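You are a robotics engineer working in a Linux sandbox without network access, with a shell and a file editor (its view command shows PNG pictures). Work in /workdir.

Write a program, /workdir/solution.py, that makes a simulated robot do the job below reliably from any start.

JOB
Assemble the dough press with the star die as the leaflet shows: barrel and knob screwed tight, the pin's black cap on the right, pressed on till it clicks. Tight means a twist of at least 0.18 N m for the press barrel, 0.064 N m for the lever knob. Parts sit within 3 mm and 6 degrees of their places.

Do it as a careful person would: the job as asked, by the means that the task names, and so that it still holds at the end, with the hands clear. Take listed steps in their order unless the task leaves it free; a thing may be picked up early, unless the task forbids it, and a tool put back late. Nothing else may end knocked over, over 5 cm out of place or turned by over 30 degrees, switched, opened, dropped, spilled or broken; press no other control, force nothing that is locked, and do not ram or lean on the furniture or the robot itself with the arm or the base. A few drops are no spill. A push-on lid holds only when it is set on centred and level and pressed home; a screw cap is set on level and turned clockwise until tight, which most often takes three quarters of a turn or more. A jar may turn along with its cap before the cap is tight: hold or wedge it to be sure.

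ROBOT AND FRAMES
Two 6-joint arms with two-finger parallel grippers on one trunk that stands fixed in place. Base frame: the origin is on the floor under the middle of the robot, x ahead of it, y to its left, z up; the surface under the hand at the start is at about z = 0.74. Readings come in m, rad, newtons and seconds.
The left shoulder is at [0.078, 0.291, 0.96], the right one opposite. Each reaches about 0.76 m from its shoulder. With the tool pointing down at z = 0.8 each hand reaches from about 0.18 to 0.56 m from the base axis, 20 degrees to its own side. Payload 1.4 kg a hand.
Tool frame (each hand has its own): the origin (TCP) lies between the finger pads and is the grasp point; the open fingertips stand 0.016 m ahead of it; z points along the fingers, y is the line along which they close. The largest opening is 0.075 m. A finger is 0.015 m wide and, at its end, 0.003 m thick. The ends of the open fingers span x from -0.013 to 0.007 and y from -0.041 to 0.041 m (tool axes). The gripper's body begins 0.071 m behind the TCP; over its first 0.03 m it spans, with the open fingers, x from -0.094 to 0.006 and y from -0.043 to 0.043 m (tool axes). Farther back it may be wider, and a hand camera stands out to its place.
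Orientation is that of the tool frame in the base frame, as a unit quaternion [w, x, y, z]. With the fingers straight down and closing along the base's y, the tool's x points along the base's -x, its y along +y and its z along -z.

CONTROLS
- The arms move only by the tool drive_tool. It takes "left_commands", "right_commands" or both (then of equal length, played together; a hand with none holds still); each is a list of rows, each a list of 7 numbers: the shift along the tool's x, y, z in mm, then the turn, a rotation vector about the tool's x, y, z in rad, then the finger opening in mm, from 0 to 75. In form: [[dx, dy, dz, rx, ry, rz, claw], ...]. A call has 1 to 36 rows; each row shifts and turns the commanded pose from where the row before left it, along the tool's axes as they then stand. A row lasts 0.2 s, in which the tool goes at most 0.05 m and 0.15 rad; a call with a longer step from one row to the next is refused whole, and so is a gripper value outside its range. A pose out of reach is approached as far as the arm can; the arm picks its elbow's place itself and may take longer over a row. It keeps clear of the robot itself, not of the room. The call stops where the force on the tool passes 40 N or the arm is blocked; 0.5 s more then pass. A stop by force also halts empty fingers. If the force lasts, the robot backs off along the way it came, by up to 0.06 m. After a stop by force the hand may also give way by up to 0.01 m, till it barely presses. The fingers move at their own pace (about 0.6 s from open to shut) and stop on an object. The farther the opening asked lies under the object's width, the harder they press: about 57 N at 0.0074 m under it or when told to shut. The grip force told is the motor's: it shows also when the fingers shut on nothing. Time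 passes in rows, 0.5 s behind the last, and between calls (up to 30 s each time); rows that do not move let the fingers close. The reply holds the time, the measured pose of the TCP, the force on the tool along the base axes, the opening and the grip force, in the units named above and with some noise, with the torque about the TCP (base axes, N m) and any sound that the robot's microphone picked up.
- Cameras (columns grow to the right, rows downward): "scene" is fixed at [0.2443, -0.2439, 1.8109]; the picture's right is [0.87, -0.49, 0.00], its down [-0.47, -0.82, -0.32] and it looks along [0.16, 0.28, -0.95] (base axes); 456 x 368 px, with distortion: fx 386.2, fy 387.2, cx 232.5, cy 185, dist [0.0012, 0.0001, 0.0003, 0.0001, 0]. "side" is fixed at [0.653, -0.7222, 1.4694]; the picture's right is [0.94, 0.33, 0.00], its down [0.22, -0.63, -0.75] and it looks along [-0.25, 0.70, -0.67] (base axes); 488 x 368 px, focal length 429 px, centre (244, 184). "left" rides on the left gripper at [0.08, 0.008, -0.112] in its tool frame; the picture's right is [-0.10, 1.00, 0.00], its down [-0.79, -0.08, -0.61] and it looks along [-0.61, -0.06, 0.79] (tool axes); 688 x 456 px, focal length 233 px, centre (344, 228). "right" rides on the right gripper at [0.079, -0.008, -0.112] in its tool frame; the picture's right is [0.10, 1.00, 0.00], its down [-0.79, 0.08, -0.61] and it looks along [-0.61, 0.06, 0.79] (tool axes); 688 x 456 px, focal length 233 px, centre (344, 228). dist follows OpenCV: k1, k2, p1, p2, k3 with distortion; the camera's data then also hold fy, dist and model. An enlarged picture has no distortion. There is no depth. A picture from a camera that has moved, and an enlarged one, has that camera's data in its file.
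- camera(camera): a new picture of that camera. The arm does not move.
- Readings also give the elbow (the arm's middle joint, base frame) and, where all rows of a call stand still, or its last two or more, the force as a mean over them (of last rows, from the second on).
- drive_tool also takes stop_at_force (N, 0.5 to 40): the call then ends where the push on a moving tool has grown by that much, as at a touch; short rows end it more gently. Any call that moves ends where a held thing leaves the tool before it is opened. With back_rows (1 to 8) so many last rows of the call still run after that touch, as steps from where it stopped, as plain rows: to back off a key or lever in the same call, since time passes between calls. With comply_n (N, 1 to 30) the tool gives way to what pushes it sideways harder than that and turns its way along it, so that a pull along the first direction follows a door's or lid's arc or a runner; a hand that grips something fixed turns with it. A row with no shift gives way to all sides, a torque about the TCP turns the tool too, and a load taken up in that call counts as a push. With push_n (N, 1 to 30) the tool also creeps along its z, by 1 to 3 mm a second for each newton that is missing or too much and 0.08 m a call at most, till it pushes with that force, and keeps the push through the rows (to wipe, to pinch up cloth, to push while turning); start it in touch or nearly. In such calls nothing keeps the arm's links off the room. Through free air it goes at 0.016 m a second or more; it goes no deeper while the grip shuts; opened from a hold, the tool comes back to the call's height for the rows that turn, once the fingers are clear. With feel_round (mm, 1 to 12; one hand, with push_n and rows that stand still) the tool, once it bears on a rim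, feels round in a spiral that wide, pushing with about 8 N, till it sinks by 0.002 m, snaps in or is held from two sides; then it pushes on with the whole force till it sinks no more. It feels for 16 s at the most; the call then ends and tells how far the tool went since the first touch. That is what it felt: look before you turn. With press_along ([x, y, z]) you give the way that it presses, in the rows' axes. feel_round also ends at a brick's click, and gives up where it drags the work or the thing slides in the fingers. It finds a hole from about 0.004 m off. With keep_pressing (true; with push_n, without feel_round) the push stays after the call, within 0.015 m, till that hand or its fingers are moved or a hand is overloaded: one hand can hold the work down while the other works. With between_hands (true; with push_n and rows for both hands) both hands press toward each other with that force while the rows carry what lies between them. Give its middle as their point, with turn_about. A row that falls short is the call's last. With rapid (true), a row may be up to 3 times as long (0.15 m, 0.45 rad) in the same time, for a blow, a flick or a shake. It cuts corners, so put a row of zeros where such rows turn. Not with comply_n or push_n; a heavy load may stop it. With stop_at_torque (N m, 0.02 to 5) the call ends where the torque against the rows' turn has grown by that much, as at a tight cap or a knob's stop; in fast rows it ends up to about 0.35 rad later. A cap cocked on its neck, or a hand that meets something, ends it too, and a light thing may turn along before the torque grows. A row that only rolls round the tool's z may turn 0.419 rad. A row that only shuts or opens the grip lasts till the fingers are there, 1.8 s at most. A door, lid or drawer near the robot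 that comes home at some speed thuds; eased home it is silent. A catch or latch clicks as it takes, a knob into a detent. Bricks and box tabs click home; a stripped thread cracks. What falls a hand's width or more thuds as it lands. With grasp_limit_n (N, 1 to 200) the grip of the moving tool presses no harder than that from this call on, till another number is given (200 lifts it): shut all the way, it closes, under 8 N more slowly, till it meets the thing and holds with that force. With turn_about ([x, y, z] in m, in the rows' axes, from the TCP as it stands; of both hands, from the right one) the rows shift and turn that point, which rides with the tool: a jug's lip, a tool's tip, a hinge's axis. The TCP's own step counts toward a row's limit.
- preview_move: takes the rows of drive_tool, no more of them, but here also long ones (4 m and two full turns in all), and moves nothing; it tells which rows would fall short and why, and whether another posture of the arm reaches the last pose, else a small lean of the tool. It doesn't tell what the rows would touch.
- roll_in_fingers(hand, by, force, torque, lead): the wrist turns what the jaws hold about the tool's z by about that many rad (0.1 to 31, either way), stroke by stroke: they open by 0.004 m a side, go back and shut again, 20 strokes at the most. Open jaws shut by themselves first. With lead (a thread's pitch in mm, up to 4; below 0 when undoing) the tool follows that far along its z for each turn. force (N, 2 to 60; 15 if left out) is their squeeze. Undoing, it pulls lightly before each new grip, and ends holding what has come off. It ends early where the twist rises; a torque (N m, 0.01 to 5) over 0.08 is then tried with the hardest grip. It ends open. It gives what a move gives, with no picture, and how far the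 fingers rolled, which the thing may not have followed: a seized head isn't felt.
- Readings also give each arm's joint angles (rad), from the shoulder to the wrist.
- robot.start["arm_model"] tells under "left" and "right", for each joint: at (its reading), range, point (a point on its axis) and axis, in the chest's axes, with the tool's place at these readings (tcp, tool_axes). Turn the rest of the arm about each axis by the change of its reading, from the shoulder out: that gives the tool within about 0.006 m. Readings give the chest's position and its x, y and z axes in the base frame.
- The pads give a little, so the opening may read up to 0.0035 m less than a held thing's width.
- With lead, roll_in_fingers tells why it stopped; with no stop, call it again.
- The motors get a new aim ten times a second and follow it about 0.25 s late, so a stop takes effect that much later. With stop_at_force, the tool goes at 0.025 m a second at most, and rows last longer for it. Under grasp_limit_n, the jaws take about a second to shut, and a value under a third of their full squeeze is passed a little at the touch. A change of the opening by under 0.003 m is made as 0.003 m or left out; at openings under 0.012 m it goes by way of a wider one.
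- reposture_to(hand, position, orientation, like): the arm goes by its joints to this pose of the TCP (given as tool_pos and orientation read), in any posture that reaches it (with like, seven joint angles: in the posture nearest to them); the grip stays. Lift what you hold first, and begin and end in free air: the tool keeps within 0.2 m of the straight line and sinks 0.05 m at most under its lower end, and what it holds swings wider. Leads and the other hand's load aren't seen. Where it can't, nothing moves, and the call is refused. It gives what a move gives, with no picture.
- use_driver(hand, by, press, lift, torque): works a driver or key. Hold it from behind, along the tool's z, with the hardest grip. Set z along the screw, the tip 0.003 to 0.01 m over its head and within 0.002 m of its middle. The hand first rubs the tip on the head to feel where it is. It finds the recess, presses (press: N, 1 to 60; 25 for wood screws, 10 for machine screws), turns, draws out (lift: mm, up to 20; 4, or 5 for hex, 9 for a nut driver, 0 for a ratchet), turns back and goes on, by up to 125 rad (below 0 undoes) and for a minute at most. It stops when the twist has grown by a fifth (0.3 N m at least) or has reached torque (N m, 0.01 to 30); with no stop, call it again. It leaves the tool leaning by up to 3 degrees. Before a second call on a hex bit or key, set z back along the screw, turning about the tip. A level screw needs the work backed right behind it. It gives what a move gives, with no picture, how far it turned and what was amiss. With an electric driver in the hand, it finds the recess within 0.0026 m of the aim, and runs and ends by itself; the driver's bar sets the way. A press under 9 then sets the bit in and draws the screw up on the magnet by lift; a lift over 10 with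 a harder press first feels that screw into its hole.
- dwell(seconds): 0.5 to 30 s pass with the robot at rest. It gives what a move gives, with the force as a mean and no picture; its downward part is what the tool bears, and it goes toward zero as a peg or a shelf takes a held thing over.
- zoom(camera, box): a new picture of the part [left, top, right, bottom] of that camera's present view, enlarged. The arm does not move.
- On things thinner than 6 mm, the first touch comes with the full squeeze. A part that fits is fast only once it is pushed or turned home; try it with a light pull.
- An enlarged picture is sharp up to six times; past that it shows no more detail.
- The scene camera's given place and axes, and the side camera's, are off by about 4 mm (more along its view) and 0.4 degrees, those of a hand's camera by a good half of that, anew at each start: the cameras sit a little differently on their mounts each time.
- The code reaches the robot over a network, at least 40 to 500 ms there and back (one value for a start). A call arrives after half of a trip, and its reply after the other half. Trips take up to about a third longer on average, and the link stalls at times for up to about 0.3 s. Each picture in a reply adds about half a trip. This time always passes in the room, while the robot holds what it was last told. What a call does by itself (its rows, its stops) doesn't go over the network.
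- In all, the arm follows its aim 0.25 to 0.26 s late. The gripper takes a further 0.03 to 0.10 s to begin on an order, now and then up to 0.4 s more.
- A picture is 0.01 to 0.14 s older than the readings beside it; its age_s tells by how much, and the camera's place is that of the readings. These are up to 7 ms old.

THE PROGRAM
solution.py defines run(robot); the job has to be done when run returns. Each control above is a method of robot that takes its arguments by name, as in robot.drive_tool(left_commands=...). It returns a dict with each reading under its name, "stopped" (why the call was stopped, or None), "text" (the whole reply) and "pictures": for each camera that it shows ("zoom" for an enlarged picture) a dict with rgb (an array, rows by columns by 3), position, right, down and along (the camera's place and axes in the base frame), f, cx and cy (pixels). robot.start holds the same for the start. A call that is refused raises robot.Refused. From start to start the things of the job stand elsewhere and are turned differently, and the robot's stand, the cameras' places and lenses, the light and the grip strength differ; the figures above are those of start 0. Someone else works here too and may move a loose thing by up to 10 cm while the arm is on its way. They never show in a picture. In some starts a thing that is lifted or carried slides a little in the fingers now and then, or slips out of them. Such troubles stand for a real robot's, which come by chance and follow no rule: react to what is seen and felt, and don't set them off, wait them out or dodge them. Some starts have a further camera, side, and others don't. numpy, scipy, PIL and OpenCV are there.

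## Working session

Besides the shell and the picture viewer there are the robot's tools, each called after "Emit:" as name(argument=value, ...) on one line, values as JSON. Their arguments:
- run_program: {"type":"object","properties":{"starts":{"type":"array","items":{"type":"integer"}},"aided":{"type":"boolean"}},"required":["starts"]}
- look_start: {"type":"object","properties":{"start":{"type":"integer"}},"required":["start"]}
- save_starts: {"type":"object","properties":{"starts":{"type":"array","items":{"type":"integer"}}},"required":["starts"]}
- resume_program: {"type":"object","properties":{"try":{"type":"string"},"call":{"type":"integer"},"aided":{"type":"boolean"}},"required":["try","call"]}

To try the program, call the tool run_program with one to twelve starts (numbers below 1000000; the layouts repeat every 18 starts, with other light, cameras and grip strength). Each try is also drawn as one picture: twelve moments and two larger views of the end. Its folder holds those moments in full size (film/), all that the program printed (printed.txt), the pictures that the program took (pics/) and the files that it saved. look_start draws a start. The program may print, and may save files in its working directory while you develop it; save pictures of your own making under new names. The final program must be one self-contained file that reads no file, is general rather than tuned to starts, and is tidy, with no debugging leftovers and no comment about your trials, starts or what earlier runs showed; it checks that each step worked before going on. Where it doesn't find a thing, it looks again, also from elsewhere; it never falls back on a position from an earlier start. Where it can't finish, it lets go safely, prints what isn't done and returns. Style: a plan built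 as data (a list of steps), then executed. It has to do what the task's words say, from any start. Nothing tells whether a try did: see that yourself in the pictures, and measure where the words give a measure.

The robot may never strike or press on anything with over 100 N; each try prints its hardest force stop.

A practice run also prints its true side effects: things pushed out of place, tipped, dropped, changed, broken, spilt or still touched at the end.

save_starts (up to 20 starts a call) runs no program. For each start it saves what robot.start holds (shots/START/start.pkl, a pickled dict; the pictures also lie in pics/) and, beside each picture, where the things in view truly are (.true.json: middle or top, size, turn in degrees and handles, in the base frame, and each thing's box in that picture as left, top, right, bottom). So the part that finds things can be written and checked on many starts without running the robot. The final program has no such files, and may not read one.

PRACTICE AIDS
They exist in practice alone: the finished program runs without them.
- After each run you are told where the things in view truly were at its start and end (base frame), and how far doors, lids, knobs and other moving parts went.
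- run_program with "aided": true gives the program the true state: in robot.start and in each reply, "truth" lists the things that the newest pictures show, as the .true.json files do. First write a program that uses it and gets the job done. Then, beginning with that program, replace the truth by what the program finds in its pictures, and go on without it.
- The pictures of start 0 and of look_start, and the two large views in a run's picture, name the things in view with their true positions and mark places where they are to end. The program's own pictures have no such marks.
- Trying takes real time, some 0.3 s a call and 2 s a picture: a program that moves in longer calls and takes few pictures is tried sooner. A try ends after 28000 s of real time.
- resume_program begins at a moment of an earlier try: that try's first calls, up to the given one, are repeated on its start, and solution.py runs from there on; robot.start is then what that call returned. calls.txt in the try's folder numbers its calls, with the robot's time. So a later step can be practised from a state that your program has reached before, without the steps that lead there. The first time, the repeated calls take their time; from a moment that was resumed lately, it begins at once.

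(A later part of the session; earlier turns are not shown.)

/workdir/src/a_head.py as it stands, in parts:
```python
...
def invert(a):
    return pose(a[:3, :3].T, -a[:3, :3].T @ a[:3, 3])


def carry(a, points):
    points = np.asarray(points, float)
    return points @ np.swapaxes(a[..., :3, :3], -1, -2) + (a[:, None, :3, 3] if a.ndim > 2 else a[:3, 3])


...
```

```bash
cd /workdir; cat src/i_handle.py src/j_steps.py; for f in dev calib steps e6 e7 e8; do echo "#### $f"; cat exp/$f.py; done
```

```text
# ---------------------------------------------------------------- taking parts and putting them down

def park(cell, arm):
    goal = shift(225, 335 * SIDES[arm.hand], 1010) @ down(0, 5 * DEG)
    if np.linalg.norm(arm.tool[:3, 3] - goal[:3, 3]) > 30:
        cell.travel(arm, goal)


def go_alone(cell, arm, tool):
    """Travels to a pose, with the other arm out of the way."""
    other = cell.other(arm)
    ahead = arm.balls(np.linspace(arm.joints, arm.joints_for(tool), 8), load=arm.load).reshape(-1, 4)
    if other.gaps(ahead + [0, 0, 0, 15]).min() < ROOMY:
        park(cell, other)
    cell.travel(arm, tool)


def holds_it(arm):
    return abs(arm.gap - arm.width + 1) < 4.5


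def let_go(cell, arm, opening, back):
    """Opens the fingers and draws the hand back."""
    cell.set_claw(arm, opening)
    arm.part, arm.load = None, None
    cell.move(arm, arm.line(shift(*back) @ arm.tool, 16))


def pick(cell, carry):
    """Takes a part from the table; False if it is not where it was or does not come along."""
    arm, name, handling = carry.arm, carry.name, HANDLING[carry.name]
    relative = invert(cell.loose[name]) @ carry.start
    arm.claw = handling.wide
    go_alone(cell, arm, shift(z=handling.lift) @ carry.start)
    if cell.see_loose(arm, name) is None:
        return False
    cell.settle(arm, cell.loose[name] @ relative, within=1.5)
    cell.set_claw(arm, 0.0, grasp_limit_n=handling.squeeze)
    held = invert(arm.tool) @ cell.loose[name]
    arm.part, arm.width, arm.load = name, carry.width, Body(SHAPES[name], shift(y=-(held @ relative)[1, 3]) @ held)
    if not holds_it(arm):
        let_go(cell, arm, handling.wide, handling.lift * EZ)
        return False
    cell.move(arm, arm.line(shift(z=handling.lift) @ arm.tool, 5 if name == "pin" else 12))
    del cell.loose[name]
    cell.see_load(arm)
    return True


def upright_on(at, target):
    """A round part's pose moved onto a target with the least turning."""
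    return pose(swing(at[:3, 2], target[:3, 2])[:3, :3] @ at[:3, :3], target[:3, 3])


def tool_for(arm, target):
    """The tool pose that brings the held part to a pose."""
    if arm.part != "lever":
        target = upright_on(arm.tool @ arm.load.at, target)
    return target @ invert(arm.load.at)


def put_down(cell, carry):
    arm, name = carry.arm, carry.name
    go_alone(cell, arm, shift(z=HOVER) @ carry.end)
    cell.see_load(arm)
    cell.settle(arm, tool_for(arm, shift(z=4) @ carry.rest), within=2)
    cell.glide(arm, tool_for(arm, shift(z=-1.5) @ carry.rest), 2, free=False)
    cell.loose[name] = carry.rest
    let_go(cell, arm, HANDLING[name].wide, HOVER * EZ)
    cell.see_loose(arm, name)


def fetch(cell, name, seat, back):
    """Brings a part to where it stands back from its seat (both in the stand's frame); returns the arm that has it."""
    for _ in range(8):
        way = cell.stand[:3, :3] @ back
        stances = Stances(cell, name, cell.stand @ seat, way, HANDLING[name].slack, [name])
        carry = plan_carry(cell, name, stances)
        if not pick(cell, carry):
            continue
        if carry.rest is not None:
            put_down(cell, carry)
            continue
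        go_alone(cell, carry.arm, shift(*way) @ carry.end)
        return carry.arm
    raise Trouble(f"the {name} could not be fetched")


def align(cell, arm, seat):
    """Brings the held part to a pose in the stand's frame by sight; returns the stand's pose as this hand sees it."""
    for _ in range(4):
        stand = cell.see_stand(arm)
        if stand is None or not cell.see_load(arm):
            raise Trouble(f"the {arm.part} or the stand is not seen")
        goal = tool_for(arm, stand @ seat)
        if np.linalg.norm(carry(arm.tool - goal, arm.tip)) < 4:
            break
        cell.settle(arm, goal, 2.0, arm.tip)
    return stand


# ---------------------------------------------------------------- fitting parts

def standoff(arm, seat):
    """How far the held part still stands back from a seat along its axis."""
    return carry(invert(seat) @ arm.tool, arm.tip)[2]


def slide(cell, arm, target, pace=2.0):
    """Takes the held part straight toward a pose, in or near touch."""
    cell.glide(arm, tool_for(arm, target), pace, arm.tip, free=False)
    cell.calibration.doubt_stand(0.7)


SEARCH = [(0, 0), (0, 0)] + [(r * np.cos(a), r * np.sin(a)) for r, a in zip([1.6] * 4 + [2.8] * 6, np.arange(10) * 2.4)]


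def enter(cell, arm, seat, clear, depth=7.0):
    """Leads the held part's foot into the mouth that lies clear mm back from its seat. Returns the seat as seen."""
    for x, y in SEARCH:
        found = align(cell, arm, seat @ shift(x, y, clear + 6)) @ seat
        for _ in range(2):
            slide(cell, arm, found @ shift(x, y, clear - depth))
            if standoff(arm, found) < clear - depth / 2:
                return found @ shift(x / 2, y / 2)
        cell.glide(arm, tool_for(arm, found @ shift(z=clear + 6)), about=arm.tip)
    raise Trouble(f"the {arm.part} does not go in")


def bottom(cell, arm, seat, beyond=3.0):
    """Slides the held part on until it goes no farther; returns how far it then stands back from its seat."""
    for _ in range(4):
        before = standoff(arm, seat)
        slide(cell, arm, seat @ shift(z=-beyond), 3.0 if before > 15 else 2.0)
        if standoff(arm, seat) < 1.0 or before - standoff(arm, seat) < 0.7:
            break
    return standoff(arm, seat)


def nudge(cell, name, start, end, reach):
    """Pushes a part along the stand's y with the fingertips; the poses are the part's, reach is from there to its face."""
    way, face = cell.stand[:3, :3] @ (start - end)[:3, 3], shift(y=-reach)
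    stances = Stances(cell, "nudge", cell.stand @ end @ face, way * (1 + 9 / np.linalg.norm(way)), 0, [name])
    plan = Carry(cell, name, stances, stances, stances.marks)
    if plan.mark <= 0:
        raise Trouble(f"no way to push the {name}")
    arm, relative = plan.arm, invert(cell.stand @ end) @ plan.end
    arm.claw = 0.0
    go_alone(cell, arm, cell.stand @ shift(0, -12, 20) @ start @ relative)
    stand = cell.see_stand(arm)
    if stand is None:
        raise Trouble("the stand is not seen")
    cell.settle(arm, stand @ shift(y=-8) @ start @ relative, within=1.5)
    cell.glide(arm, stand @ shift(y=-6) @ end @ relative, 5, free=False)
    for _ in range(2):
        cell.glide(arm, stand @ shift(y=1.5) @ end @ relative, 2, free=False)
    cell.mounted[name] = end
    cell.calibration.doubt_stand(1.5)
    cell.move(arm, arm.line(stand @ shift(0, -35, 20) @ end @ relative, 12))
    return arm


def stroke_plan(cell, name, at):
    """The arm and the tool poses of the longest easy clockwise stroke on a part."""
    handling, best = HANDLING[name], (0, None, None)
    tools = at @ ROLLS[None] @ handling.holds[:, None]
    for arm in cell.arms.values():
        marks = rate_stances(cell, arm, tools, 12 * EZ, handling.slack, [name])
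        for count in range(4, 11):
            runs = np.min([np.roll(marks, -i, 1) for i in range(count)], 0)
            runs = np.where(runs > 0, runs + 0.05 * count - 2 * handling.dislike[:, None], 0)
            hold, first = np.unravel_index(runs.argmax(), runs.shape)
            if runs.max() > best[0]:
                best = runs.max(), arm, (np.roll(tools[hold], -first, 0)[0], (count - 1) * 15 * DEG)
    if best[1] is None:
        raise Trouble(f"no way to turn the {name}")
    return best[1], *best[2]


def arc(arm, at, relative, start, end, step):
    """Postures that take the tool round a part's axis, clockwise for growing angles."""
    angles = np.linspace(start, end, int(abs(end - start) / step) + 2)[1:]
    return arm.joints_for(at @ turns(EZ, -angles) @ relative)
#### dev
import pickle, time, os, sys, traceback
from PIL import Image
np.set_printoptions(precision=2,suppress=True,linewidth=200)
LOG=open('log.txt','w')
T0=time.time(); NOW=[0.0]; CALLS=[0]; TRUTH={}
def log(*a): print(f'[{CALLS[0]} {NOW[0]:.0f}s]',*a,file=LOG,flush=True)
def v6(v): return np.array(v)*[1,1,1,1/DEG,1/DEG,1/DEG]
NAMES={'stand':'press stand','dish':'catch dish','die':'star die','barrel':'press barrel','piston':'press piston','lever':'press lever','block':'pin block','cap':'pin cap','knob':'lever knob','pin':'pivot pin'}
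class Spy:
    def __init__(s,r):
        s.r=r; s.start=r.start; s.Refused=r.Refused; s.take(r.start)
    def take(s,rep):
        if 'time_s' in rep: NOW[0]=rep['time_s']
        for t in rep.get('truth') or []: TRUTH[t['name']]=t
    def __getattr__(s,n):
        f=getattr(s.r,n)
        def call(**k):
            CALLS[0]+=1; rep=f(**k); s.take(rep); s.last=rep
            if rep.get('stopped'): log('STOP',n,rep['stopped'][:110])
            for line in rep.get('text','').split('\n'):
                if n not in('camera','zoom') and not line.startswith(('left','right','time','chest','truth','stopped in')) and line.strip(): log('  text:',line[:300])
            return rep
        return call
def true_pose(name,truth=None):
    t=(truth or TRUTH).get(NAMES[name])
    if t is None: return None
    c=np.array(t['centre'])*1000; yaw=t['yaw']*DEG
    if name=='barrel' and t['tilt']>45:
        return shift(c[0],c[1],TABLE_Z+25.6)@turn(EZ,yaw)@turn(EY,93*DEG)@shift(z=-35)
    if name=='pin': return on_table(c[0],c[1])@shift(z=5)
    return on_table(c[0],c[1],yaw)
def from_truth(cell):
    cell.calibration.set_stand(true_pose('stand'),1.0)
    for n in NAMES:
        if n!='stand' and true_pose(n) is not None: cell.loose[n]=true_pose(n)
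    for n in ('noodle die','salt dough tub','play colour box'):
        t=TRUTH.get(n)
        if t:
            a,b,c=np.array(t['size'])*1000; cell.clutter.append(Body([Block('white',(-a/2,a/2),(-b/2,b/2),(0,c))],on_table(*np.array(t['centre'][:2])*1000,t['yaw']*DEG)))
def draw(view,bodies,others=(),scale=1):
    im=cv2.resize(view.rgb,None,fx=scale,fy=scale,interpolation=cv2.INTER_CUBIC).clip(0,255).astype(np.uint8)
    for b in bodies:
        o=Outline(view,b,list(others),4,4.0)
        if not len(o.points): continue
        g,m=o.nearest(np.zeros(len(o.points)),1.5)
        for p,mm,w in zip(o.pixels,m,o.worth):
            c=((0,255,0) if w==1 else (0,255,255)) if mm>0.25 else (255,0,255)
            cv2.circle(im,tuple(np.rint(((p+.5)*scale-.5)*16).astype(int)),14,c,-1,cv2.LINE_AA,4)
    return im
os.makedirs('fits',exist_ok=True); NFIT=[0]; QUIET=[False]
_fit=Fit.__init__
def fit_init(s,views,body,modes,others=(),*a,**k):
    _fit(s,views,body,modes,others,*a,**k)
    if QUIET[0]: return
    name=next((n for n,sh in SHAPES.items() if sh is body.shapes),'x'); NFIT[0]+=1
    tag=f'{NFIT[0]:03d}_{name}'
    log('   fit',tag,f'sup {s.support:.2f} cov {s.cover:.2f} n {s.count} f {views[0].f[0]:.0f}','moved',v6(step_between(body.at,s.at)).round(1),'sd',v6(np.sqrt(np.diag(s.remaining))).round(1))
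    Image.fromarray(draw(views[0],[Body(body.shapes,s.at)],others)).save(f'fits/{tag}.jpg',quality=88)
    v=views[0]
    pickle.dump(dict(rgb=v.rgb.astype(np.uint8),at=v.at,f=v.f,centre=v.centre,table=v.table,name=name,guess=body.at,modes=modes,result=s.at,
        others=[(next((n for n,sh in SHAPES.items() if sh is o.shapes),None) or ('hand',float(o.shapes[-2].corners[:,1].min()*2)),o.at) for o in others]),open(f'fits/{tag}.pkl','wb'))
Fit.__init__=fit_init
def save(cell,tag):
    d=dict(state=cell.calibration.state,cov=cell.calibration.covariance,loose=cell.loose,mounted=cell.mounted,tc=cell.table_colours,truth=TRUTH,calls=CALLS[0],
           clutter=[(c.shapes[0].low,c.shapes[0].high,c.at) if isinstance(c,Body) else c.__dict__ for c in cell.clutter],
           pics={k:{**p,'rgb':p['rgb']} for k,p in cell.robot.start['pictures'].items()},
           arms={h:dict(aim=a.aim,claw=a.claw,part=a.part,load=None if a.load is None else a.load.at,mount=a.mount,joints=a.joints,gap=a.gap,width=a.width,lag=(a.lag.state,a.lag.covariance)) for h,a in cell.arms.items()},last=cell.robot.last if False else None,start={k:v for k,v in cell.robot.start.items() if k!='pictures'})
    pickle.dump(d,open(f'cp_{tag}.pkl','wb')); log('CHECKPOINT',tag,'call',CALLS[0])
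def restore(robot,path,cls):
    d=pickle.load(open(path,'rb')); robot.start={**d['start'],'pictures':d['pics']}; cell=cls(robot); CALLS[0]=d['calls']; TRUTH.update(d['truth'])
    cell.calibration.state,cell.calibration.covariance,cell.loose,cell.mounted,cell.table_colours=d['state'],d['cov'],d['loose'],d['mounted'],d['tc']
    for c in d['clutter']:
        if isinstance(c,tuple): cell.clutter.append(Body([Block('white',*zip(c[0],c[1]))],c[2]))
        else: o=Clutter.__new__(Clutter); o.__dict__.update(c); cell.clutter.append(o)
    for h,a in d['arms'].items():
        arm=cell.arms[h]; arm.aim,arm.claw,arm.part,arm.mount,arm.joints,arm.gap=a['aim'],a['claw'],a['part'],a['mount'],a['joints'],a['gap']
        if 'lag' in a: arm.lag.state,arm.lag.covariance=a['lag']
        arm.width=a['width']; arm.load=None if a['load'] is None else Body(SHAPES[a['part']],a['load'])
    return cell
#### calib
def lookouts(cell,arm,target):
    out=[]
    heading=np.arctan2(target[1]-300*SIDES[arm.hand],target[0]-60)
    for dy,pitch,lean,d in itertools.product(np.arange(-45,46,15),np.arange(0,51,10),(-20,0,20),(110,150,200)):
        out.append(shift(*target)@down(heading+dy*DEG,pitch*DEG,lean*DEG)@shift(20,0,-d))
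    out=np.array(out); q=arm.joints_for(out); out=out[(joint_room(q)>0.15)&(np.abs(np.nan_to_num(q[:,5]))<1.3)]; return out
def calibrate(cell):
    for arm in cell.arms.values():
        park(cell,cell.other(arm))
        c=lookouts(cell,arm,carry(cell.stand,[0,10,70])); q=arm.joints_for(c)
        ok=np.minimum(*cell.clearance(arm,q))>24; c,q=c[ok],q[ok]
        seen=[np.median(q,0)]
        for k in range(3):
            d=np.min([np.linalg.norm(q-s,axis=1) for s in seen],0); i=d.argmin() if k==0 else d.argmax(); seen.append(q[i])
            cell.travel(arm,c[i])
            if k==0 and arm.hand=='left' and TRUTH:
                cell.picture('scene'); cell.clutter.clear(); from_truth(cell)
            r=cell.see_stand(arm)
def where(cell,arm,stand,tag):
    d=invert(stand)@arm.tool@arm.load.at
    log(tag,'part in stand',d[:3,3],'axis',d[:3,2]/DEG,'F',arm.force,'T',arm.torque,'gap',arm.gap)
def snap(cell,tag,point,r=60,cams=('side','scene')):
    for cam in cams:
        if cam not in cell.robot.start['pictures']: continue
        v=cell.picture(cam,View(cell.robot.start['pictures'][cam]),point+r*np.r_[np.eye(3),-np.eye(3)],6)
        Image.fromarray(v.rgb.astype(np.uint8)).save(f'fits/s{CALLS[0]:03d}_{tag}_{cam}.jpg',quality=90)
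def observe(cell,arm,target,pitches,headings=None,d=(50,70,100),park_other=False):
    out=[];cost=[]
    heading=np.arctan2(target[1]-300*SIDES[arm.hand],target[0]-60)
    hs=heading+np.arange(-75,76,15)*DEG if headings is None else np.array(headings)*DEG
    for (i,h),(k,pitch),dd,x in itertools.product(enumerate(hs),enumerate(pitches),d,(10,40)):
        out.append(shift(*target)@down(h,pitch*DEG)@shift(-x,0,-dd)); cost.append(k*1.0+dd*0.01+x*0.005+(abs(h-heading) if headings is None else i*0.7))
    out=np.array(out); q=arm.joints_for(out); ok=joint_room(q)>0.1; out,q,cost=out[ok],q[ok],np.array(cost)[ok]
    if not len(q): log('no view'); return False
    ok=np.minimum(*cell.clearance(arm,q))>14
    if not ok.any(): log('no view'); return False
    cell.travel(arm,out[ok][cost[ok].argmin()]); return True
#### steps
def off(cell,name,at):
    if at is None: log(name,'NOT SEEN'); return
    d=invert(SEATS[name])@at; log('SEAT',name,d[:3,3],'tilt',round(angle_between(d[:3,2],EZ)/DEG,1))
def w2(arm,seat,tag):
    d=invert(seat)@arm.tool@arm.load.at; log(tag,carry(d,carry(invert(arm.load.at),arm.tip))-carry(invert(arm.load.at),arm.tip),'axis',d[:2,2]/DEG,'yaw',round(yaw_of(d)/DEG,1),'F',arm.force,'T',arm.torque,'gap',round(arm.gap,1))
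_slide=slide
def slide(cell,arm,target,*a,**k):
    _slide(cell,arm,target,*a,**k); w2(arm,target,'  slide-target')
_settle=Cell.settle
def settle_(s,arm,tool,*a,**k):
    c=CALLS[0]; r=_settle(s,arm,tool,*a,**k); log('  settle',round(r,1),'calls',CALLS[0]-c); return r
Cell.settle=settle_
def do_dish(cell):
    start=shift(0,-68,BASE_TOP)
    arm=fetch(cell,'dish',start,np.array([0,0,35.])); stand=align(cell,arm,shift(z=7)@start)
    bottom(cell,arm,stand@start,1.5); cell.relax(arm)
    cell.mounted['dish']=start; let_go(cell,arm,68,35*EZ)
    arm=nudge(cell,'dish',start,SEATS['dish'],27); off(cell,'dish',cell.see_mounted(arm,'dish',SEATS['dish']))
def do_drop(cell,name,clear,hover,rest=0,depth=7):
    seat=SEATS[name]@shift(z=rest)
    arm=fetch(cell,name,seat,np.array([0,0,clear+hover])); found=enter(cell,arm,seat,clear,depth); log('bottom',bottom(cell,arm,found)); cell.relax(arm)
    cell.mounted[name]=seat; let_go(cell,arm,HANDLING[name].slack,30*EZ)
    at=cell.see_mounted(arm,name,seat,(2,2,5)); off(cell,name,at)
    if at is not None: cell.mounted[name]=at

_pick=pick
def pick(cell,c):
    r=_pick(cell,c)
    if not r:
        log('pick failed',c.name); park(cell,c.arm); cell.picture('scene'); cell.loose[c.name]=true_pose(c.name)
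    return r
def do_lever(cell):
    seat=SEATS['lever']; short=seat@shift(y=-4)
    arm=fetch(cell,'lever',short,np.array([0,0,45.])); found=enter(cell,arm,short,25,9)
    slide(cell,arm,found@shift(z=8),3); s=cell.see_stand(arm); found=(found if s is None else s@short); slide(cell,arm,found@shift(z=0.5))
    snap(cell,'lever',carry(cell.stand,PIVOT),50)
    for _ in range(2): slide(cell,arm,found@shift(0,5.5,0))
    cell.relax(arm); cell.mounted['lever']=seat; let_go(cell,arm,HANDLING['lever'].slack,30*EZ)
    at=cell.see_mounted(arm,'lever',seat,(1,4,1),1); off(cell,'lever',at); snap(cell,'lever',carry(cell.stand,PIVOT),50)
def do_pin(cell):
    seat=SEATS['pin']
    arm=fetch(cell,'pin',shift(-3)@seat,np.array([-66,0,0])); save(cell,'pinheld'); found=enter(cell,arm,seat,54.8,8)
    snap(cell,'pin',carry(cell.stand,PIVOT),50)
    for z in (38,28,18,8,0):
        slide(cell,arm,found@shift(z=z)); s=cell.see_stand(arm); cell.see_load(arm)
        if s is not None: w2(arm,s@seat,'seen'); log('stand',v6(step_between(cell.stand,s)))
    snap(cell,'pin',carry(cell.stand,PIVOT),50)
    return arm

def hold_post(cell,arm,side):
    H=HANDLING['post']; back=np.array([side*35.,0,25])
    st=Stances(cell,'post',cell.stand,cell.stand[:3,:3]@back,H.wide)
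    mask=np.array([a is arm for a in cell.arms.values()])[:,None]*((invert(cell.stand)@st.tools)[...,0,2]*side<0)
    plan=Carry(cell,'post',st,st,st.marks*mask); log('post',plan.mark,st.marks.round(2))
    rel=invert(cell.stand)@plan.end; arm.claw=H.wide
    cell.travel(arm,cell.stand@shift(*back)@rel); s=cell.see_stand(arm); s=cell.stand if s is None else s
    cell.settle(arm,s@rel); cell.set_claw(arm,0,grasp_limit_n=H.squeeze); log('post gap',arm.gap,arm.force,arm.joints)
    arm.base=arm.joints; cell.calibration.doubt_stand(2); return s@shift(*back)@rel
def lean(cell,arm,force,about=(0,0,0),base=None):
    base=arm.joints if base is None else base
    st=arm.strain(base,force,about); return np.linspace(arm.aim,base+st+arm.lag.at(np.sign(st)*(np.abs(st)>0.004)*0.5),4)[1:]
#### e6
def run(robot):
    robot=Spy(robot); cell=Cell(robot); from_truth(cell); calibrate(cell); save(cell,'cal')
    do_dish(cell); save(cell,'dish')
    do_drop(cell,'die',6,25,depth=6); save(cell,'die')
    do_drop(cell,'barrel',12.2,20,7.3); save(cell,'barrel')
    log('real',time.time()-T0)
#### e7
def glide(cell,arm,tool,pace=2.0,about=(0,0,8),dither=0.0):
    path=arm.line(tool,pace,start=arm.tool,about=about); q=arm.joints
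    d=path[-1]-q; s=np.where(np.abs(d)>0.002,np.sign(d),0)
    lag=np.where(s>0,arm.lag[0],np.where(s<0,arm.lag[1],arm.lag.mean(0)))
    rows=np.r_[[q],path]+lag
    if dither: rows=np.r_[rows,rows[-1:]]; rows[:-1]+=dither*s*((np.arange(len(rows)-1)[::-1]%2)*2-1)[:,None]*-1
    cell.move(arm,rows)
    m=arm.joints-q
    for k,sg in enumerate((1,-1)):
        ok=(s==sg)&(m*sg>0.002); arm.lag[k]+=np.where(ok,0.4*(arm.aim-arm.joints-arm.lag[k]),0)
def run(robot):
    robot=Spy(robot); cell=Cell(robot); cell.calibration.set_stand(on_table(900,0),1)
    rng=np.random.default_rng(1)
    for hand,T,way,about in (('right',shift(490,80,900)@down(40*DEG,40*DEG),-EZ,(-30,0,40)),('left',shift(580,150,920)@down(-50*DEG,65*DEG),-EY,(20,0,55))):
        arm=cell.arms[hand]; arm.lag=np.array([TRAIL,-TRAIL]); cell.travel(arm,T); log(hand,arm.joints)
        def err(t): return carry(arm.tool,about)-carry(t,about)
        for method in ('glide','dither','rock'):
            E1=[];E2=[]
            for k in range(8):
                t=shift(*rng.normal(size=3)*3)@T; adv=shift(*way*(4,8)[k%2])@t
                if method=='rock':
                    cell.settle(arm,t,about=about); E1.append(err(t)); cell.move(arm,arm.rocked(np.r_[arm.line(adv,1.2,about=about),[arm.joints_for(adv)]*2],0.003,about=about))
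                else:
                    di=0.004 if method=='dither' else 0
                    glide(cell,arm,shift(*-way*12)@t,6,about); glide(cell,arm,t,3,about,di); E1.append(err(t)); glide(cell,arm,adv,2,about,di)
                E2.append(err(adv))
            log(method,'\n',np.c_[E1,E2].round(1),'\nrms',np.sqrt((np.c_[E1,E2]**2).mean(0)),'lag',(1000*arm.lag).round(0))
        park(cell,arm)
#### e8
def run(robot):
    robot=Spy(robot); cell=restore(robot,'/workdir/runs/020_start7/cp_pinheld.pkl',Cell)
    cell.mounted['lever']=SEATS['lever']; seat=SEATS['pin']
    arm=cell.arms['left']; other=cell.arms['right']; log('tilt',angle_between(arm.load.at[:3,2],-EZ)/DEG,arm.joints)
    away=hold_post(cell,other,1)
    cell.drive({other:lean(cell,other,-8*EZ,base=other.base)}); log('leaning',other.force,other.tool[:3,3]-tool_at('right',other.base)[:3,3]*0)
    save(cell,'held')
    found=align(cell,arm,seat@shift(z=61))@seat
    for k in range(14):
        so=standoff(arm,found); slide(cell,arm,found@shift(z=max(so-(12 if k==0 else 10),-3)))
        s=cell.see_stand(arm); cell.see_load(arm)
        if s is not None: found=s@seat; w2(arm,found,'seen'); log('   stand',s[:2,3],yaw_of(s)/DEG,'tilt',s[:2,2]/DEG,'other F',other.force)
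        if standoff(arm,found)<1.5: break
    snap(cell,'pin',carry(cell.stand,PIVOT),50)
    cell.relax(arm); cell.relax(other); cell.set_claw(other,HANDLING['post'].wide); cell.move(other,other.line(away))
    save(cell,'pin')
    log('real',time.time()-T0)
```

```bash
cd /workdir; ls runs/021_start7 runs/021_start7/fits | head -80; grep -v "fit 0" runs/021_start7/log.txt | tail -22; tail -30 runs/021_start7/calls.txt
```

```text
runs/021_start7:
calls.txt
cp_held.pkl
cp_pin.pkl
film
film.png
fits
log.txt
pics
printed.txt
solution.py

runs/021_start7/fits:
001_stand.jpg
001_stand.pkl
002_stand.jpg
002_stand.pkl
003_pin.jpg
003_pin.pkl
004_stand.jpg
004_stand.pkl
005_pin.jpg
005_pin.pkl
006_stand.jpg
006_stand.pkl
007_pin.jpg
007_pin.pkl
008_stand.jpg
008_stand.pkl
009_pin.jpg
009_pin.pkl
010_stand.jpg
010_stand.pkl
011_pin.jpg
011_pin.pkl
012_stand.jpg
012_stand.pkl
013_pin.jpg
013_pin.pkl
014_stand.jpg
014_stand.pkl
015_pin.jpg
015_pin.pkl
016_stand.jpg
016_stand.pkl
017_pin.jpg
017_pin.pkl
018_stand.jpg
018_stand.pkl
019_pin.jpg
019_pin.pkl
020_stand.jpg
020_stand.pkl
021_pin.jpg
021_pin.pkl
022_stand.jpg
022_stand.pkl
023_pin.jpg
023_pin.pkl
024_stand.jpg
024_stand.pkl
025_pin.jpg
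025_pin.pkl
026_stand.jpg
026_stand.pkl
027_pin.jpg
027_pin.pkl
028_stand.jpg
028_stand.pkl
029_pin.jpg
029_pin.pkl
030_stand.jpg
030_stand.pkl
031_pin.jpg
031_pin.pkl
032_stand.jpg
032_stand.pkl
033_pin.jpg
033_pin.pkl
034_stand.jpg
[301 461s] seen [-0.32 -0.38 33.75] axis [ 0.15 -0.06] yaw 163.7 F [ 0.8  0.3 -1.7] T [-0.01  0.01 -0.01] gap 20.7
[301 461s]    stand [493.9   85.47] -87.55201504149139 tilt [-0.11 -0.06] other F [1.6 1.3 7.1]
[302 464s]   slide-target [ 0.03 -0.28 -0.31] axis [0.1  0.12] yaw 163.1 F [-0.3  0.3 -0.2] T [-0.01 -0.01 -0.05] gap 20.7
[304 464s] seen [-0.14 -0.17 23.78] axis [0.1  0.11] yaw 163.1 F [-0.3  0.3 -0.2] T [-0.01 -0.01 -0.05] gap 20.7
[304 464s]    stand [493.68  85.  ] -87.57688779508707 tilt [-0.08  0.  ] other F [2.8 2.  7.7]
[305 467s]   slide-target [-0.26 -0.31  8.97] axis [-0.06 -0.52] yaw 163.2 F [-1.2  3.8  0.3] T [-0.01  0.01 -0.09] gap 20.7
[307 467s] seen [-0.14 -0.08 23.61] axis [-0.12 -0.56] yaw 163.1 F [-1.2  3.8  0.3] T [-0.01  0.01 -0.09] gap 20.7
[307 467s]    stand [493.1  84.3] -87.61398795628672 tilt [ 0.04 -0.03] other F [2.4 1.7 6.9]
[308 470s]   slide-target [-0.33  0.48 -0.17] axis [-0.03  0.06] yaw 162.5 F [-0.8 -0.7  0.3] T [-0.02  0.01 -0.02] gap 20.7
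[310 470s] seen [-0.03 -0.03 12.03] axis [0.1  0.22] yaw 162.5 F [-0.8 -0.7  0.3] T [-0.02  0.01 -0.02] gap 20.7
[310 470s]    stand [493.53  85.21] -87.50580639410627 tilt [0.03 0.08] other F [2.7 0.9 6.8]
[311 472s]   slide-target [ 0.13 -0.37  1.49] axis [ 0.13 -0.03] yaw 162.1 F [1.  0.9 0. ] T [-0.05  0.02 -0.03] gap 20.7
[313 472s] seen [-0.61 -0.06  3.94] axis [ 0.05 -0.1 ] yaw 162.1 F [1.  0.9 0. ] T [-0.05  0.02 -0.03] gap 20.7
[313 472s]    stand [493.59  85.06] -87.59328245076215 tilt [-0.04 -0.01] other F [3.2 2.3 6.4]
[314 475s]   slide-target [-0.99  0.02  6.28] axis [-0.21 -0.08] yaw 162.0 F [-1.4  3.   1.5] T [-0.05 -0.01 -0.14] gap 20.7
[316 475s] seen [-0.57  0.04  3.88] axis [-0.23 -0.14] yaw 162.0 F [-1.4  3.   1.5] T [-0.05 -0.01 -0.14] gap 20.7
[316 475s]    stand [493.55  84.44] -87.63571838559689 tilt [-0.01  0.01] other F [3.5 0.7 6.2]
[317 477s]   slide-target [-0.1   0.11  6.78] axis [-0.2  -0.09] yaw 161.8 F [-1.3  3.3  0.3] T [-0.09  0.02 -0.14] gap 20.7
[319 477s] seen [-0.54  0.02  3.91] axis [-0.17 -0.11] yaw 161.8 F [-1.3  3.3  0.3] T [-0.09  0.02 -0.14] gap 20.7
[319 477s]    stand [493.86  84.33] -87.66559892080348 tilt [-0.07  0.02] other F [2.6 1.8 6.8]
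[325 483s] CHECKPOINT pin call 325
[325 483s] real 415.6951735019684
296 458.5 s drive_tool
297 458.6 s zoom
298 458.9 s zoom
299 461.3 s drive_tool
300 461.4 s zoom
301 461.7 s zoom
302 464.0 s drive_tool
303 464.1 s zoom
304 464.4 s zoom
305 466.8 s drive_tool
306 466.9 s zoom
307 467.2 s zoom
308 469.5 s drive_tool
309 469.6 s zoom
310 469.9 s zoom
311 472.2 s drive_tool
312 472.3 s zoom
313 472.6 s zoom
314 474.6 s drive_tool
315 474.6 s zoom
316 475.0 s zoom
317 476.9 s drive_tool
318 477.0 s zoom
319 477.3 s zoom
320 477.5 s zoom
321 477.6 s zoom
322 478.9 s drive_tool
323 480.1 s drive_tool
324 481.1 s drive_tool
325 482.9 s drive_tool
```

```bash
cd /workdir; python3 tools/mont.py view/m.png 2 1 runs/021_start7/fits/s*pin*.jpg runs/021_start7/fits/03[0-1]_*.jpg; ls runs/021_start7/fits/s*; cat tools/mont.py; cat tools/lay2.py; cat tools/t10.py
```

```text
runs/021_start7/fits/s320_pin_side.jpg
runs/021_start7/fits/s321_pin_scene.jpg
import sys
from PIL import Image, ImageDraw
# usage: mont.py out cols scale files...
out=sys.argv[1]; cols=int(sys.argv[2]); sc=float(sys.argv[3]); fs=sys.argv[4:]
ims=[Image.open(f).convert('RGB') for f in fs]
ims=[i.resize((int(i.width*sc),int(i.height*sc)),Image.LANCZOS) for i in ims]
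w=max(i.width for i in ims); h=max(i.height for i in ims)
rows=(len(ims)+cols-1)//cols
M=Image.new('RGB',(w*cols,h*rows))
for k,i in enumerate(ims):
    d=ImageDraw.Draw(i); t='/'.join(fs[k].split('/')[-3:]).replace('/pics','').replace('.png','')
    d.rectangle([0,0,6*len(t)+4,11],fill=(0,0,0)); d.text((2,0),t,fill=(255,255,0))
    M.paste(i,((k%cols)*w,(k//cols)*h))
M.save(out)
from bp import *
for s in range(18):
    T=truth_of(s)
    if not T: print(s,'none'); continue
    st=pickle.load(open(f'/workdir/shots/{s}/start.pkl','rb'))
    o=[]
    for n,k in [('stand','press stand'),('dish','catch dish'),('die','star die'),('barrel','press barrel'),('piston','press piston'),('lever','press lever'),('block','pin block'),('cap','pin cap'),('knob','lever knob')]:
        t=T.get(k)
        o.append(f"{n} ?" if t is None else f"{n} {t['centre'][0]*1000:.0f},{t['centre'][1]*1000:.0f}"+(f"/{t['yaw']}" if n in('stand','barrel','lever') else ''))
    print(s,' | '.join(o))
from bp import *
import time,sys,os
os.chdir('/tmp'); exec(open('/workdir/exp/dev.py').read())
class R: pass
def mk(s):
    r=R(); r.start=pickle.load(open(f'/workdir/shots/{s}/start.pkl','rb')); TRUTH.clear(); TRUTH.update(truth_of(s))
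    if not TRUTH: return None
    cell=Cell(r); from_truth(cell); return cell
SE={'dish':(shift(0,-68,BASE_TOP),(0,0,35),0),'die':(SEATS['die'],(0,0,31),0),'barrel':(SEATS['barrel'],(0,0,40),0),'piston':(SEATS['piston'],(0,0,70),0),
 'lever':(SEATS['lever'],(0,-35,15),0),'pin':(shift(-3)@SEATS['pin'],(-66,0,0),0),'cap':(shift(3)@SEATS['cap'],(28,0,0),0),'knob':(SEATS['knob'],(0,0,28),0)}
if __name__=='__main__':
  for s in map(int,sys.argv[1:]):
    cell=mk(s)
    if cell is None: continue
    o=[]
    for n,(at,back,stroke) in SE.items():
        if n not in cell.loose: continue
        t=time.time(); seat=Stances(cell,n,cell.stand@at,cell.stand[:3,:3]@back,HANDLING[n].slack,[n])
        k=0; txt=''
        try:
            while True:
                c=plan_carry(cell,n,seat); al=np.arctan2(-c.hold[2,0],-c.hold[2,2])/DEG; txt+=f'{c.arm.hand[0]}{al:.0f}({c.mark:.2f})'
                if c.rest is None or k>3: break
                cell.loose[n]=c.rest; k+=1; txt+='>'
        except Trouble as e: txt+=f'X seat {seat.marks.max():.2f}'
        o.append(f'{n} {txt} {time.time()-t:.0f}s'); del cell.loose[n]; cell.mounted[n]=SEATS[n]
        if n=='dish': o.append(f"nudge {Stances(cell,'nudge',cell.stand@SEATS[n]@shift(y=-27),cell.stand[:3,:3]@[0,-70,0],0,[n]).marks.max():.2f}")
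        if n in('barrel','knob'):
            try: a,T,ang=stroke_plan(cell,n,cell.stand@SEATS[n]); o.append(f'turn {a.hand[0]} {angle_between(T[:3,2],-EZ)/DEG:.0f} {ang/DEG:.0f}')
            except Trouble: o.append('turn X')
    print(s,cell.stand[:2,3],round(yaw_of(cell.stand)/DEG),' | '.join(o))
```

View /workdir/view/m.png

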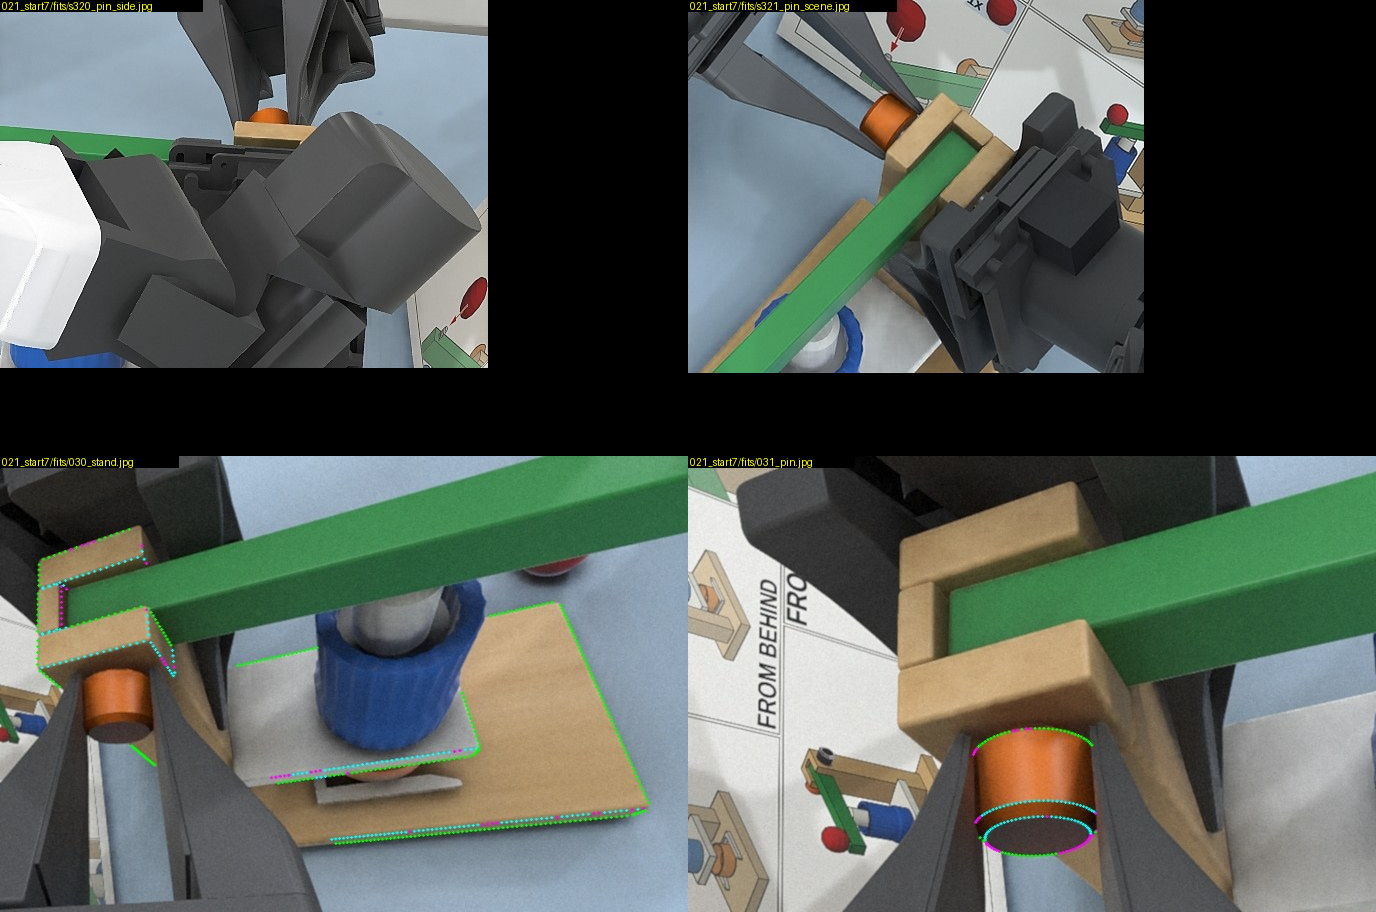

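```bash
cd /workdir; python3 - <<'E'
import pickle
d=pickle.load(open('runs/021_start7/cp_pin.pkl','rb'))
for k,v in d['truth'].items(): print(k,{a:b for a,b in v.items() if a not in('box','name')})
d=pickle.load(open('runs/011_start7/cp_cal.pkl','rb'))
for k,v in d['truth'].items():
    if 'pin' in k: print(k,{a:b for a,b in v.items() if a not in('box','name')})
E
cat runs/021_start7/printed.txt | tail -30; cat tools/bp.py | head -40; cat tools/lib.py | head -30
```

```text
press stand {'centre': [0.495, 0.085, 0.837], 'size': [0.11, 0.215, 0.194], 'yaw': -87.0, 'tilt': 0, 'foot_top_z': [0.74, 0.934]}
catch dish {'centre': [0.488, 0.085, 0.771], 'size': [0.054, 0.054, 0.022], 'yaw': -113.0, 'tilt': 0, 'foot_top_z': [0.76, 0.782]}
press piston {'centre': [0.489, 0.084, 0.87], 'size': [0.035, 0.035, 0.075], 'yaw': -163.0, 'tilt': 0, 'foot_top_z': [0.833, 0.908]}
press lever {'centre': [0.501, 0.087, 0.924], 'size': [0.016, 0.168, 0.033], 'yaw': -89.0, 'tilt': 0, 'foot_top_z': [0.908, 0.941]}
pivot pin {'centre': [0.573, 0.093, 0.919], 'size': [0.022, 0.022, 0.07], 'yaw': -177.0, 'tilt': 90, 'foot_top_z': [0.904, 0.934]}
press barrel {'centre': [0.488, 0.084, 0.85], 'size': [0.054, 0.054, 0.07], 'yaw': 104.0, 'tilt': 0, 'foot_top_z': [0.815, 0.885]}
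pin cap {'centre': [0.443, -0.027, 0.749], 'size': [0.022, 0.022, 0.018], 'yaw': -164.0, 'tilt': 0, 'foot_top_z': [0.74, 0.758]}
lever knob {'centre': [0.382, -0.013, 0.757], 'size': [0.034, 0.034, 0.034], 'yaw': 116.0, 'tilt': 0, 'foot_top_z': [0.74, 0.774]}
pin block {'centre': [0.544, 0.265, 0.762], 'size': [0.044, 0.044, 0.045], 'yaw': -129.0, 'tilt': 0, 'foot_top_z': [0.74, 0.785]}
dough press leaflet {'centre': [0.759, 0.044, 0.873], 'size': [0.42, 0.193, 0.265], 'yaw': -83.0, 'tilt': 0, 'foot_top_z': [0.74, 1.005]}
salt dough tub {'centre': [0.358, -0.33, 0.771], 'size': [0.056, 0.056, 0.063], 'yaw': -78.0, 'tilt': 0, 'foot_top_z': [0.74, 0.803]}
brown carton left bottom flap {'centre': [0.323, -0.515, 0.748], 'handles': [[0.296, -0.537, 0.749]], 'moves': 'turns', 'axis': [0.0, -1.0, 0.03], 'pivot': [0.359, -0.515, 0.748], 'now': 0.0, 'shut_open': [90.0, 0.0]}
brown carton front bottom flap {'centre': [0.319, -0.545, 0.742], 'handles': [[0.292, -0.513, 0.742]], 'moves': 'turns', 'axis': [0.0, 1.0, 0.0], 'pivot': [0.355, -0.545, 0.742], 'now': 0.0, 'shut_open': [90.0, 0.0]}
play colour box {'centre': [0.483, -0.325, 0.765], 'size': [0.095, 0.045, 0.05], 'yaw': -97.0, 'tilt': 0, 'foot_top_z': [0.74, 0.79]}
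noodle die {'centre': [0.328, -0.1, 0.747], 'size': [0.043, 0.043, 0.015], 'yaw': 90.0, 'tilt': 0, 'foot_top_z': [0.74, 0.755]}
brown carton left wall {'centre': [0.403, -0.515, 0.748], 'moves': 'turns', 'axis': [-1.0, 0.0, 0.0], 'pivot': [0.403, -0.585, 0.749], 'now': 2.0, 'shut_open': [90.0, 0.0]}
star die {'centre': [0.489, 0.087, 0.826], 'size': [0.043, 0.043, 0.015], 'yaw': 166.0, 'tilt': 0, 'foot_top_z': [0.818, 0.833]}
door lever {'centre': [0.089, 0.572, 1.021], 'handles': [[0.058, 0.494, 1.022]], 'moves': 'turns', 'axis': [0.0, -1.0, 0.0], 'pivot': [0.128, 0.552, 1.02], 'now': -0.0, 'shut_open': [0.0, 40.0]}
brown carton left top flap {'centre': [0.483, -0.515, 0.748], 'handles': [[0.51, -0.515, 0.748]], 'moves': 'turns', 'axis': [0.0, 1.0, -0.03], 'pivot': [0.447, -0.515, 0.748], 'now': 0.0, 'shut_open': [90.0, 0.0]}
brown carton {'centre': [0.403, -0.545, 0.742], 'size': [0.2, 0.096, 0.004], 'yaw': -90.0, 'tilt': 0, 'foot_top_z': [0.74, 0.743]}
pivot pin {'centre': [0.544, 0.265, 0.78], 'size': [0.022, 0.022, 0.07], 'yaw': 51.0, 'tilt': 180, 'foot_top_z': [0.745, 0.815]}
pin cap {'centre': [0.443, -0.027, 0.749], 'size': [0.022, 0.022, 0.018], 'yaw': -164.0, 'tilt': 0, 'foot_top_z': [0.74, 0.758]}
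pin block {'centre': [0.544, 0.265, 0.762], 'size': [0.044, 0.044, 0.045], 'yaw': -129.0, 'tilt': 0, 'foot_top_z': [0.74, 0.785]}
# helpers for offline work
from lib import *
import json,pickle
from PIL import Image
def loadpic(p):
    j=json.load(open(p.replace('.png','.json'))); j['rgb']=np.array(Image.open(p).convert('RGB')); return j
def truthT(t):
    T=turn(EZ,t['yaw']*DEG); T[:3,3]=np.array(t['centre'])*1000; T[2,3]=740; return T
def truth_of(s):
    st=pickle.load(open(f'/workdir/shots/{s}/start.pkl','rb'))
    T={}
    for f in glob.glob(f'/workdir/shots/{s}/pics/*.true.json'):
        for t in json.load(open(f))['things']: T[t['name']]=t
    return T
def campose(p): return pose(Rotation.from_matrix(np.array([p['right'],p['down'],p['along']]).T).as_matrix(),np.array(p['position'])*1000)
def draw(view,bodies,others=(),scale=2,crop=None,marks=True):
    im=cv2.resize(view.rgb,None,fx=scale,fy=scale,interpolation=cv2.INTER_CUBIC).clip(0,255).astype(np.uint8)
    for b in bodies:
        o=Outline(view,b,[x for x in list(bodies)+list(others) if x is not b],4,3.0)
        if not len(o.points): continue
        g,m=o.nearest(np.zeros(len(o.points)),1.5)
        for p,mm,w in zip(o.pixels,m,o.worth):
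            c=((0,255,0) if w==1 else (0,255,255)) if mm>0.25 else (255,0,255)
            cv2.circle(im,tuple(np.rint(((p+.5)*scale-.5)*16).astype(int)),14,c,-1,cv2.LINE_AA,4)
    if crop is not None:
        P=np.concatenate([view.pixels(b.corners()) for b in bodies]); lo=np.maximum(P.min(0)-crop,0)*scale; hi=np.minimum(P.max(0)+crop,view.size)*scale
        im=im[int(lo[1]):int(hi[1]),int(lo[0]):int(hi[0])]
    return im
def sheet(ims,cols,out='/workdir/view/a.png',cell=None):
    ims=[i for i in ims if i.size]
    if cell: ims=[cv2.resize(i,None,fx=min(cell[0]/i.shape[1],cell[1]/i.shape[0]),fy=min(cell[0]/i.shape[1],cell[1]/i.shape[0]),interpolation=cv2.INTER_AREA) for i in ims]
    w=max(i.shape[1] for i in ims);h=max(i.shape[0] for i in ims);rows=(len(ims)+cols-1)//cols
    M=np.zeros((h*rows,w*cols,3),np.uint8)
    for k,i in enumerate(ims): M[(k//cols)*h:(k//cols)*h+i.shape[0],(k%cols)*w:(k%cols)*w+i.shape[1]]=i
    Image.fromarray(M).save(out)
def read_pose(r,h):
    w,x,y,z=r[h+'_orientation']
    return pose(Rotation.from_quat([x,y,z,w]).as_matrix(),np.array(r[h+'_tool_pos'])*1000)
def v6(v): return np.array(v)*[1,1,1,1/DEG,1/DEG,1/DEG]
def raw_points(shapes,eye,step):
import glob
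for _p in sorted(glob.glob('/workdir/src/?_*.py')):
    exec(compile(open(_p).read(),_p,'exec'),globals())
np.set_printoptions(precision=2,suppress=True,linewidth=170)
```

```bash
cd /workdir/tools; python3 - <<'E'
from bp import *
for f in ('020_start7/cp_pinheld','021_start7/cp_held','021_start7/cp_pin'):
    d=pickle.load(open(f'/workdir/runs/{f}.pkl','rb')); L=d['arms']['left']['load']
    print(f,'head pt in tool',carry(L,[0,0,63]),'axis',L[:3,2],'tips in pin frame z',carry(invert(L),[[-6.5,0,16],[5.5,0,16]])[:,2])
E
grep -n "pin" ../runs/020_start7/log.txt | head -20; grep  "_pin" ../runs/021_start7/log.txt | head -20
```

```text
020_start7/cp_pinheld head pt in tool [-3.79 -0.13  8.49] axis [-0.5   0.   -0.86] tips in pin frame z [57.87 51.83]
021_start7/cp_held head pt in tool [-3.79 -0.13  8.49] axis [-0.5   0.   -0.86] tips in pin frame z [57.87 51.83]
021_start7/cp_pin head pt in tool [-4.52 -0.13  6.97] axis [-0.51 -0.   -0.86] tips in pin frame z [56.26 50.11]
40:[250 399s]    fit 022_pin sup 0.85 cov 0.89 n 160 f 699 moved [ 1.1  0.5 -0.3  0.   0.   0. ] sd [0.5 0.2 0.4 0.2 0.2 5. ]
42:[256 409s]    fit 023_pin sup 0.69 cov 0.61 n 308 f 857 moved [-0.2 -0.3  1.2 -0.2  0.3 -0. ] sd [0.2 0.1 0.2 0.1 0.2 0.7]
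43:[257 414s] CHECKPOINT pinheld call 257
45:[259 414s]    fit 025_pin sup 0.91 cov 0.70 n 308 f 850 moved [ 0.1 -0.1  0.9 -0.  -0.1 -0. ] sd [0.2 0.1 0.2 0.1 0.2 0.7]
48:[265 421s]    fit 027_pin sup 0.89 cov 0.70 n 304 f 848 moved [ 0.1 -0.2  0.3  0.  -0.1 -0. ] sd [0.2 0.1 0.2 0.1 0.2 0.7]
51:[268 423s]    fit 029_pin sup 0.87 cov 0.70 n 307 f 850 moved [-0.1 -0.1  0.2  0.   0.  -0. ] sd [0.2 0.1 0.2 0.1 0.2 0.7]
55:[273 429s]    fit 031_pin sup 0.86 cov 0.69 n 308 f 850 moved [-0.   0.1 -0.   0.1  0.1  0. ] sd [0.2 0.1 0.2 0.1 0.2 0.7]
59:[279 435s]    fit 033_pin sup 0.88 cov 0.71 n 270 f 850 moved [ 0.2  0.   0.6 -0.1  0.1  0. ] sd [0.7 0.1 0.2 0.1 0.4 0.7]
64:[282 438s]    fit 035_pin sup 0.82 cov 0.66 n 233 f 850 moved [-0.3 -0.   0.1 -0.1  0.   0. ] sd [0.8 0.1 0.2 0.2 0.4 0.7]
69:[285 441s]    fit 037_pin sup 0.85 cov 0.70 n 208 f 848 moved [ 0.1  0.  -0.1  0.1  0.  -0. ] sd [0.8 0.2 0.2 0.2 0.4 0.7]
74:[288 444s]    fit 039_pin sup 0.83 cov 0.69 n 196 f 850 moved [-0.3  0.   0.8 -0.1  0.1  0. ] sd [0.8 0.2 0.2 0.2 0.4 0.7]
79:[291 447s]    fit 041_pin sup 0.74 cov 0.68 n 162 f 848 moved [-0.2  0.   0.1  0.  -0.   0. ] sd [0.9 0.4 0.3 0.3 0.4 0.7]
80:[293 447s] CHECKPOINT pin call 293
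[268 430s]    fit 003_pin sup 0.89 cov 0.72 n 305 f 850 moved [ 0.2  0.   1.  -0.  -0.3  0. ] sd [0.2 0.1 0.2 0.1 0.2 0.7]
[274 437s]    fit 005_pin sup 0.89 cov 0.72 n 306 f 850 moved [-0.  -0.   0.2  0.   0.  -0. ] sd [0.2 0.1 0.2 0.1 0.2 0.7]
[277 439s]    fit 007_pin sup 0.90 cov 0.72 n 307 f 850 moved [-0.  -0.   0.2  0.   0.  -0. ] sd [0.2 0.1 0.2 0.1 0.2 0.7]
[280 442s]    fit 009_pin sup 0.84 cov 0.70 n 305 f 850 moved [-0.1  0.   0.1  0.1  0.1 -0. ] sd [0.3 0.1 0.2 0.1 0.2 0.7]
[283 445s]    fit 011_pin sup 0.81 cov 0.70 n 303 f 850 moved [-0.1  0.   0.2  0.  -0.  -0. ] sd [0.3 0.1 0.2 0.1 0.2 0.7]
[286 448s]    fit 013_pin sup 0.83 cov 0.71 n 305 f 850 moved [-0.6  0.1  0.1  0.   0.5  0. ] sd [0.4 0.1 0.2 0.1 0.2 0.7]
[289 450s]    fit 015_pin sup 0.83 cov 0.70 n 302 f 843 moved [-0. -0.  0. -0.  0.  0.] sd [0.4 0.1 0.2 0.1 0.2 0.7]
[292 453s]    fit 017_pin sup 0.83 cov 0.71 n 300 f 843 moved [ 0.1  0.  -0.1  0.   0.   0. ] sd [0.5 0.1 0.2 0.1 0.3 0.7]
[295 456s]    fit 019_pin sup 0.87 cov 0.70 n 288 f 843 moved [-0.   0.  -0.1  0.   0.1 -0. ] sd [0.6 0.1 0.2 0.1 0.3 0.7]
[298 458s]    fit 021_pin sup 0.88 cov 0.70 n 257 f 843 moved [ 0.  0.  0. -0.  0.  0.] sd [0.7 0.1 0.2 0.1 0.4 0.7]
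[301 461s]    fit 023_pin sup 0.86 cov 0.69 n 233 f 843 moved [-0.5  0.   0.2  0.   0.1  0. ] sd [0.8 0.1 0.2 0.2 0.4 0.7]
[304 464s]    fit 025_pin sup 0.83 cov 0.69 n 207 f 843 moved [-0.1  0.   0.  -0.   0.1  0. ] sd [0.8 0.2 0.2 0.2 0.4 0.7]
[307 467s]    fit 027_pin sup 0.83 cov 0.69 n 205 f 843 moved [-0.  0.  0. -0.  0.  0.] sd [0.8 0.2 0.2 0.2 0.4 0.7]
[310 470s]    fit 029_pin sup 0.70 cov 0.66 n 176 f 843 moved [ 0.1  0.  -0.   0.1  0.  -0. ] sd [0.8 0.4 0.2 0.3 0.4 0.7]
[313 472s]    fit 031_pin sup 0.69 cov 0.69 n 159 f 843 moved [ 0.4  0.  -0.1  0.   0.   0. ] sd [0.8 0.6 0.3 0.5 0.4 0.7]
[316 475s]    fit 033_pin sup 0.70 cov 0.67 n 157 f 843 moved [-0.1 -0.1 -0.  -0.   0.  -0. ] sd [0.9 0.6 0.3 0.5 0.4 0.7]
[319 477s]    fit 035_pin sup 0.69 cov 0.67 n 157 f 843 moved [ 0.1  0.  -0.   0.  -0.  -0. ] sd [0.8 0.6 0.3 0.5 0.4 0.7]
```

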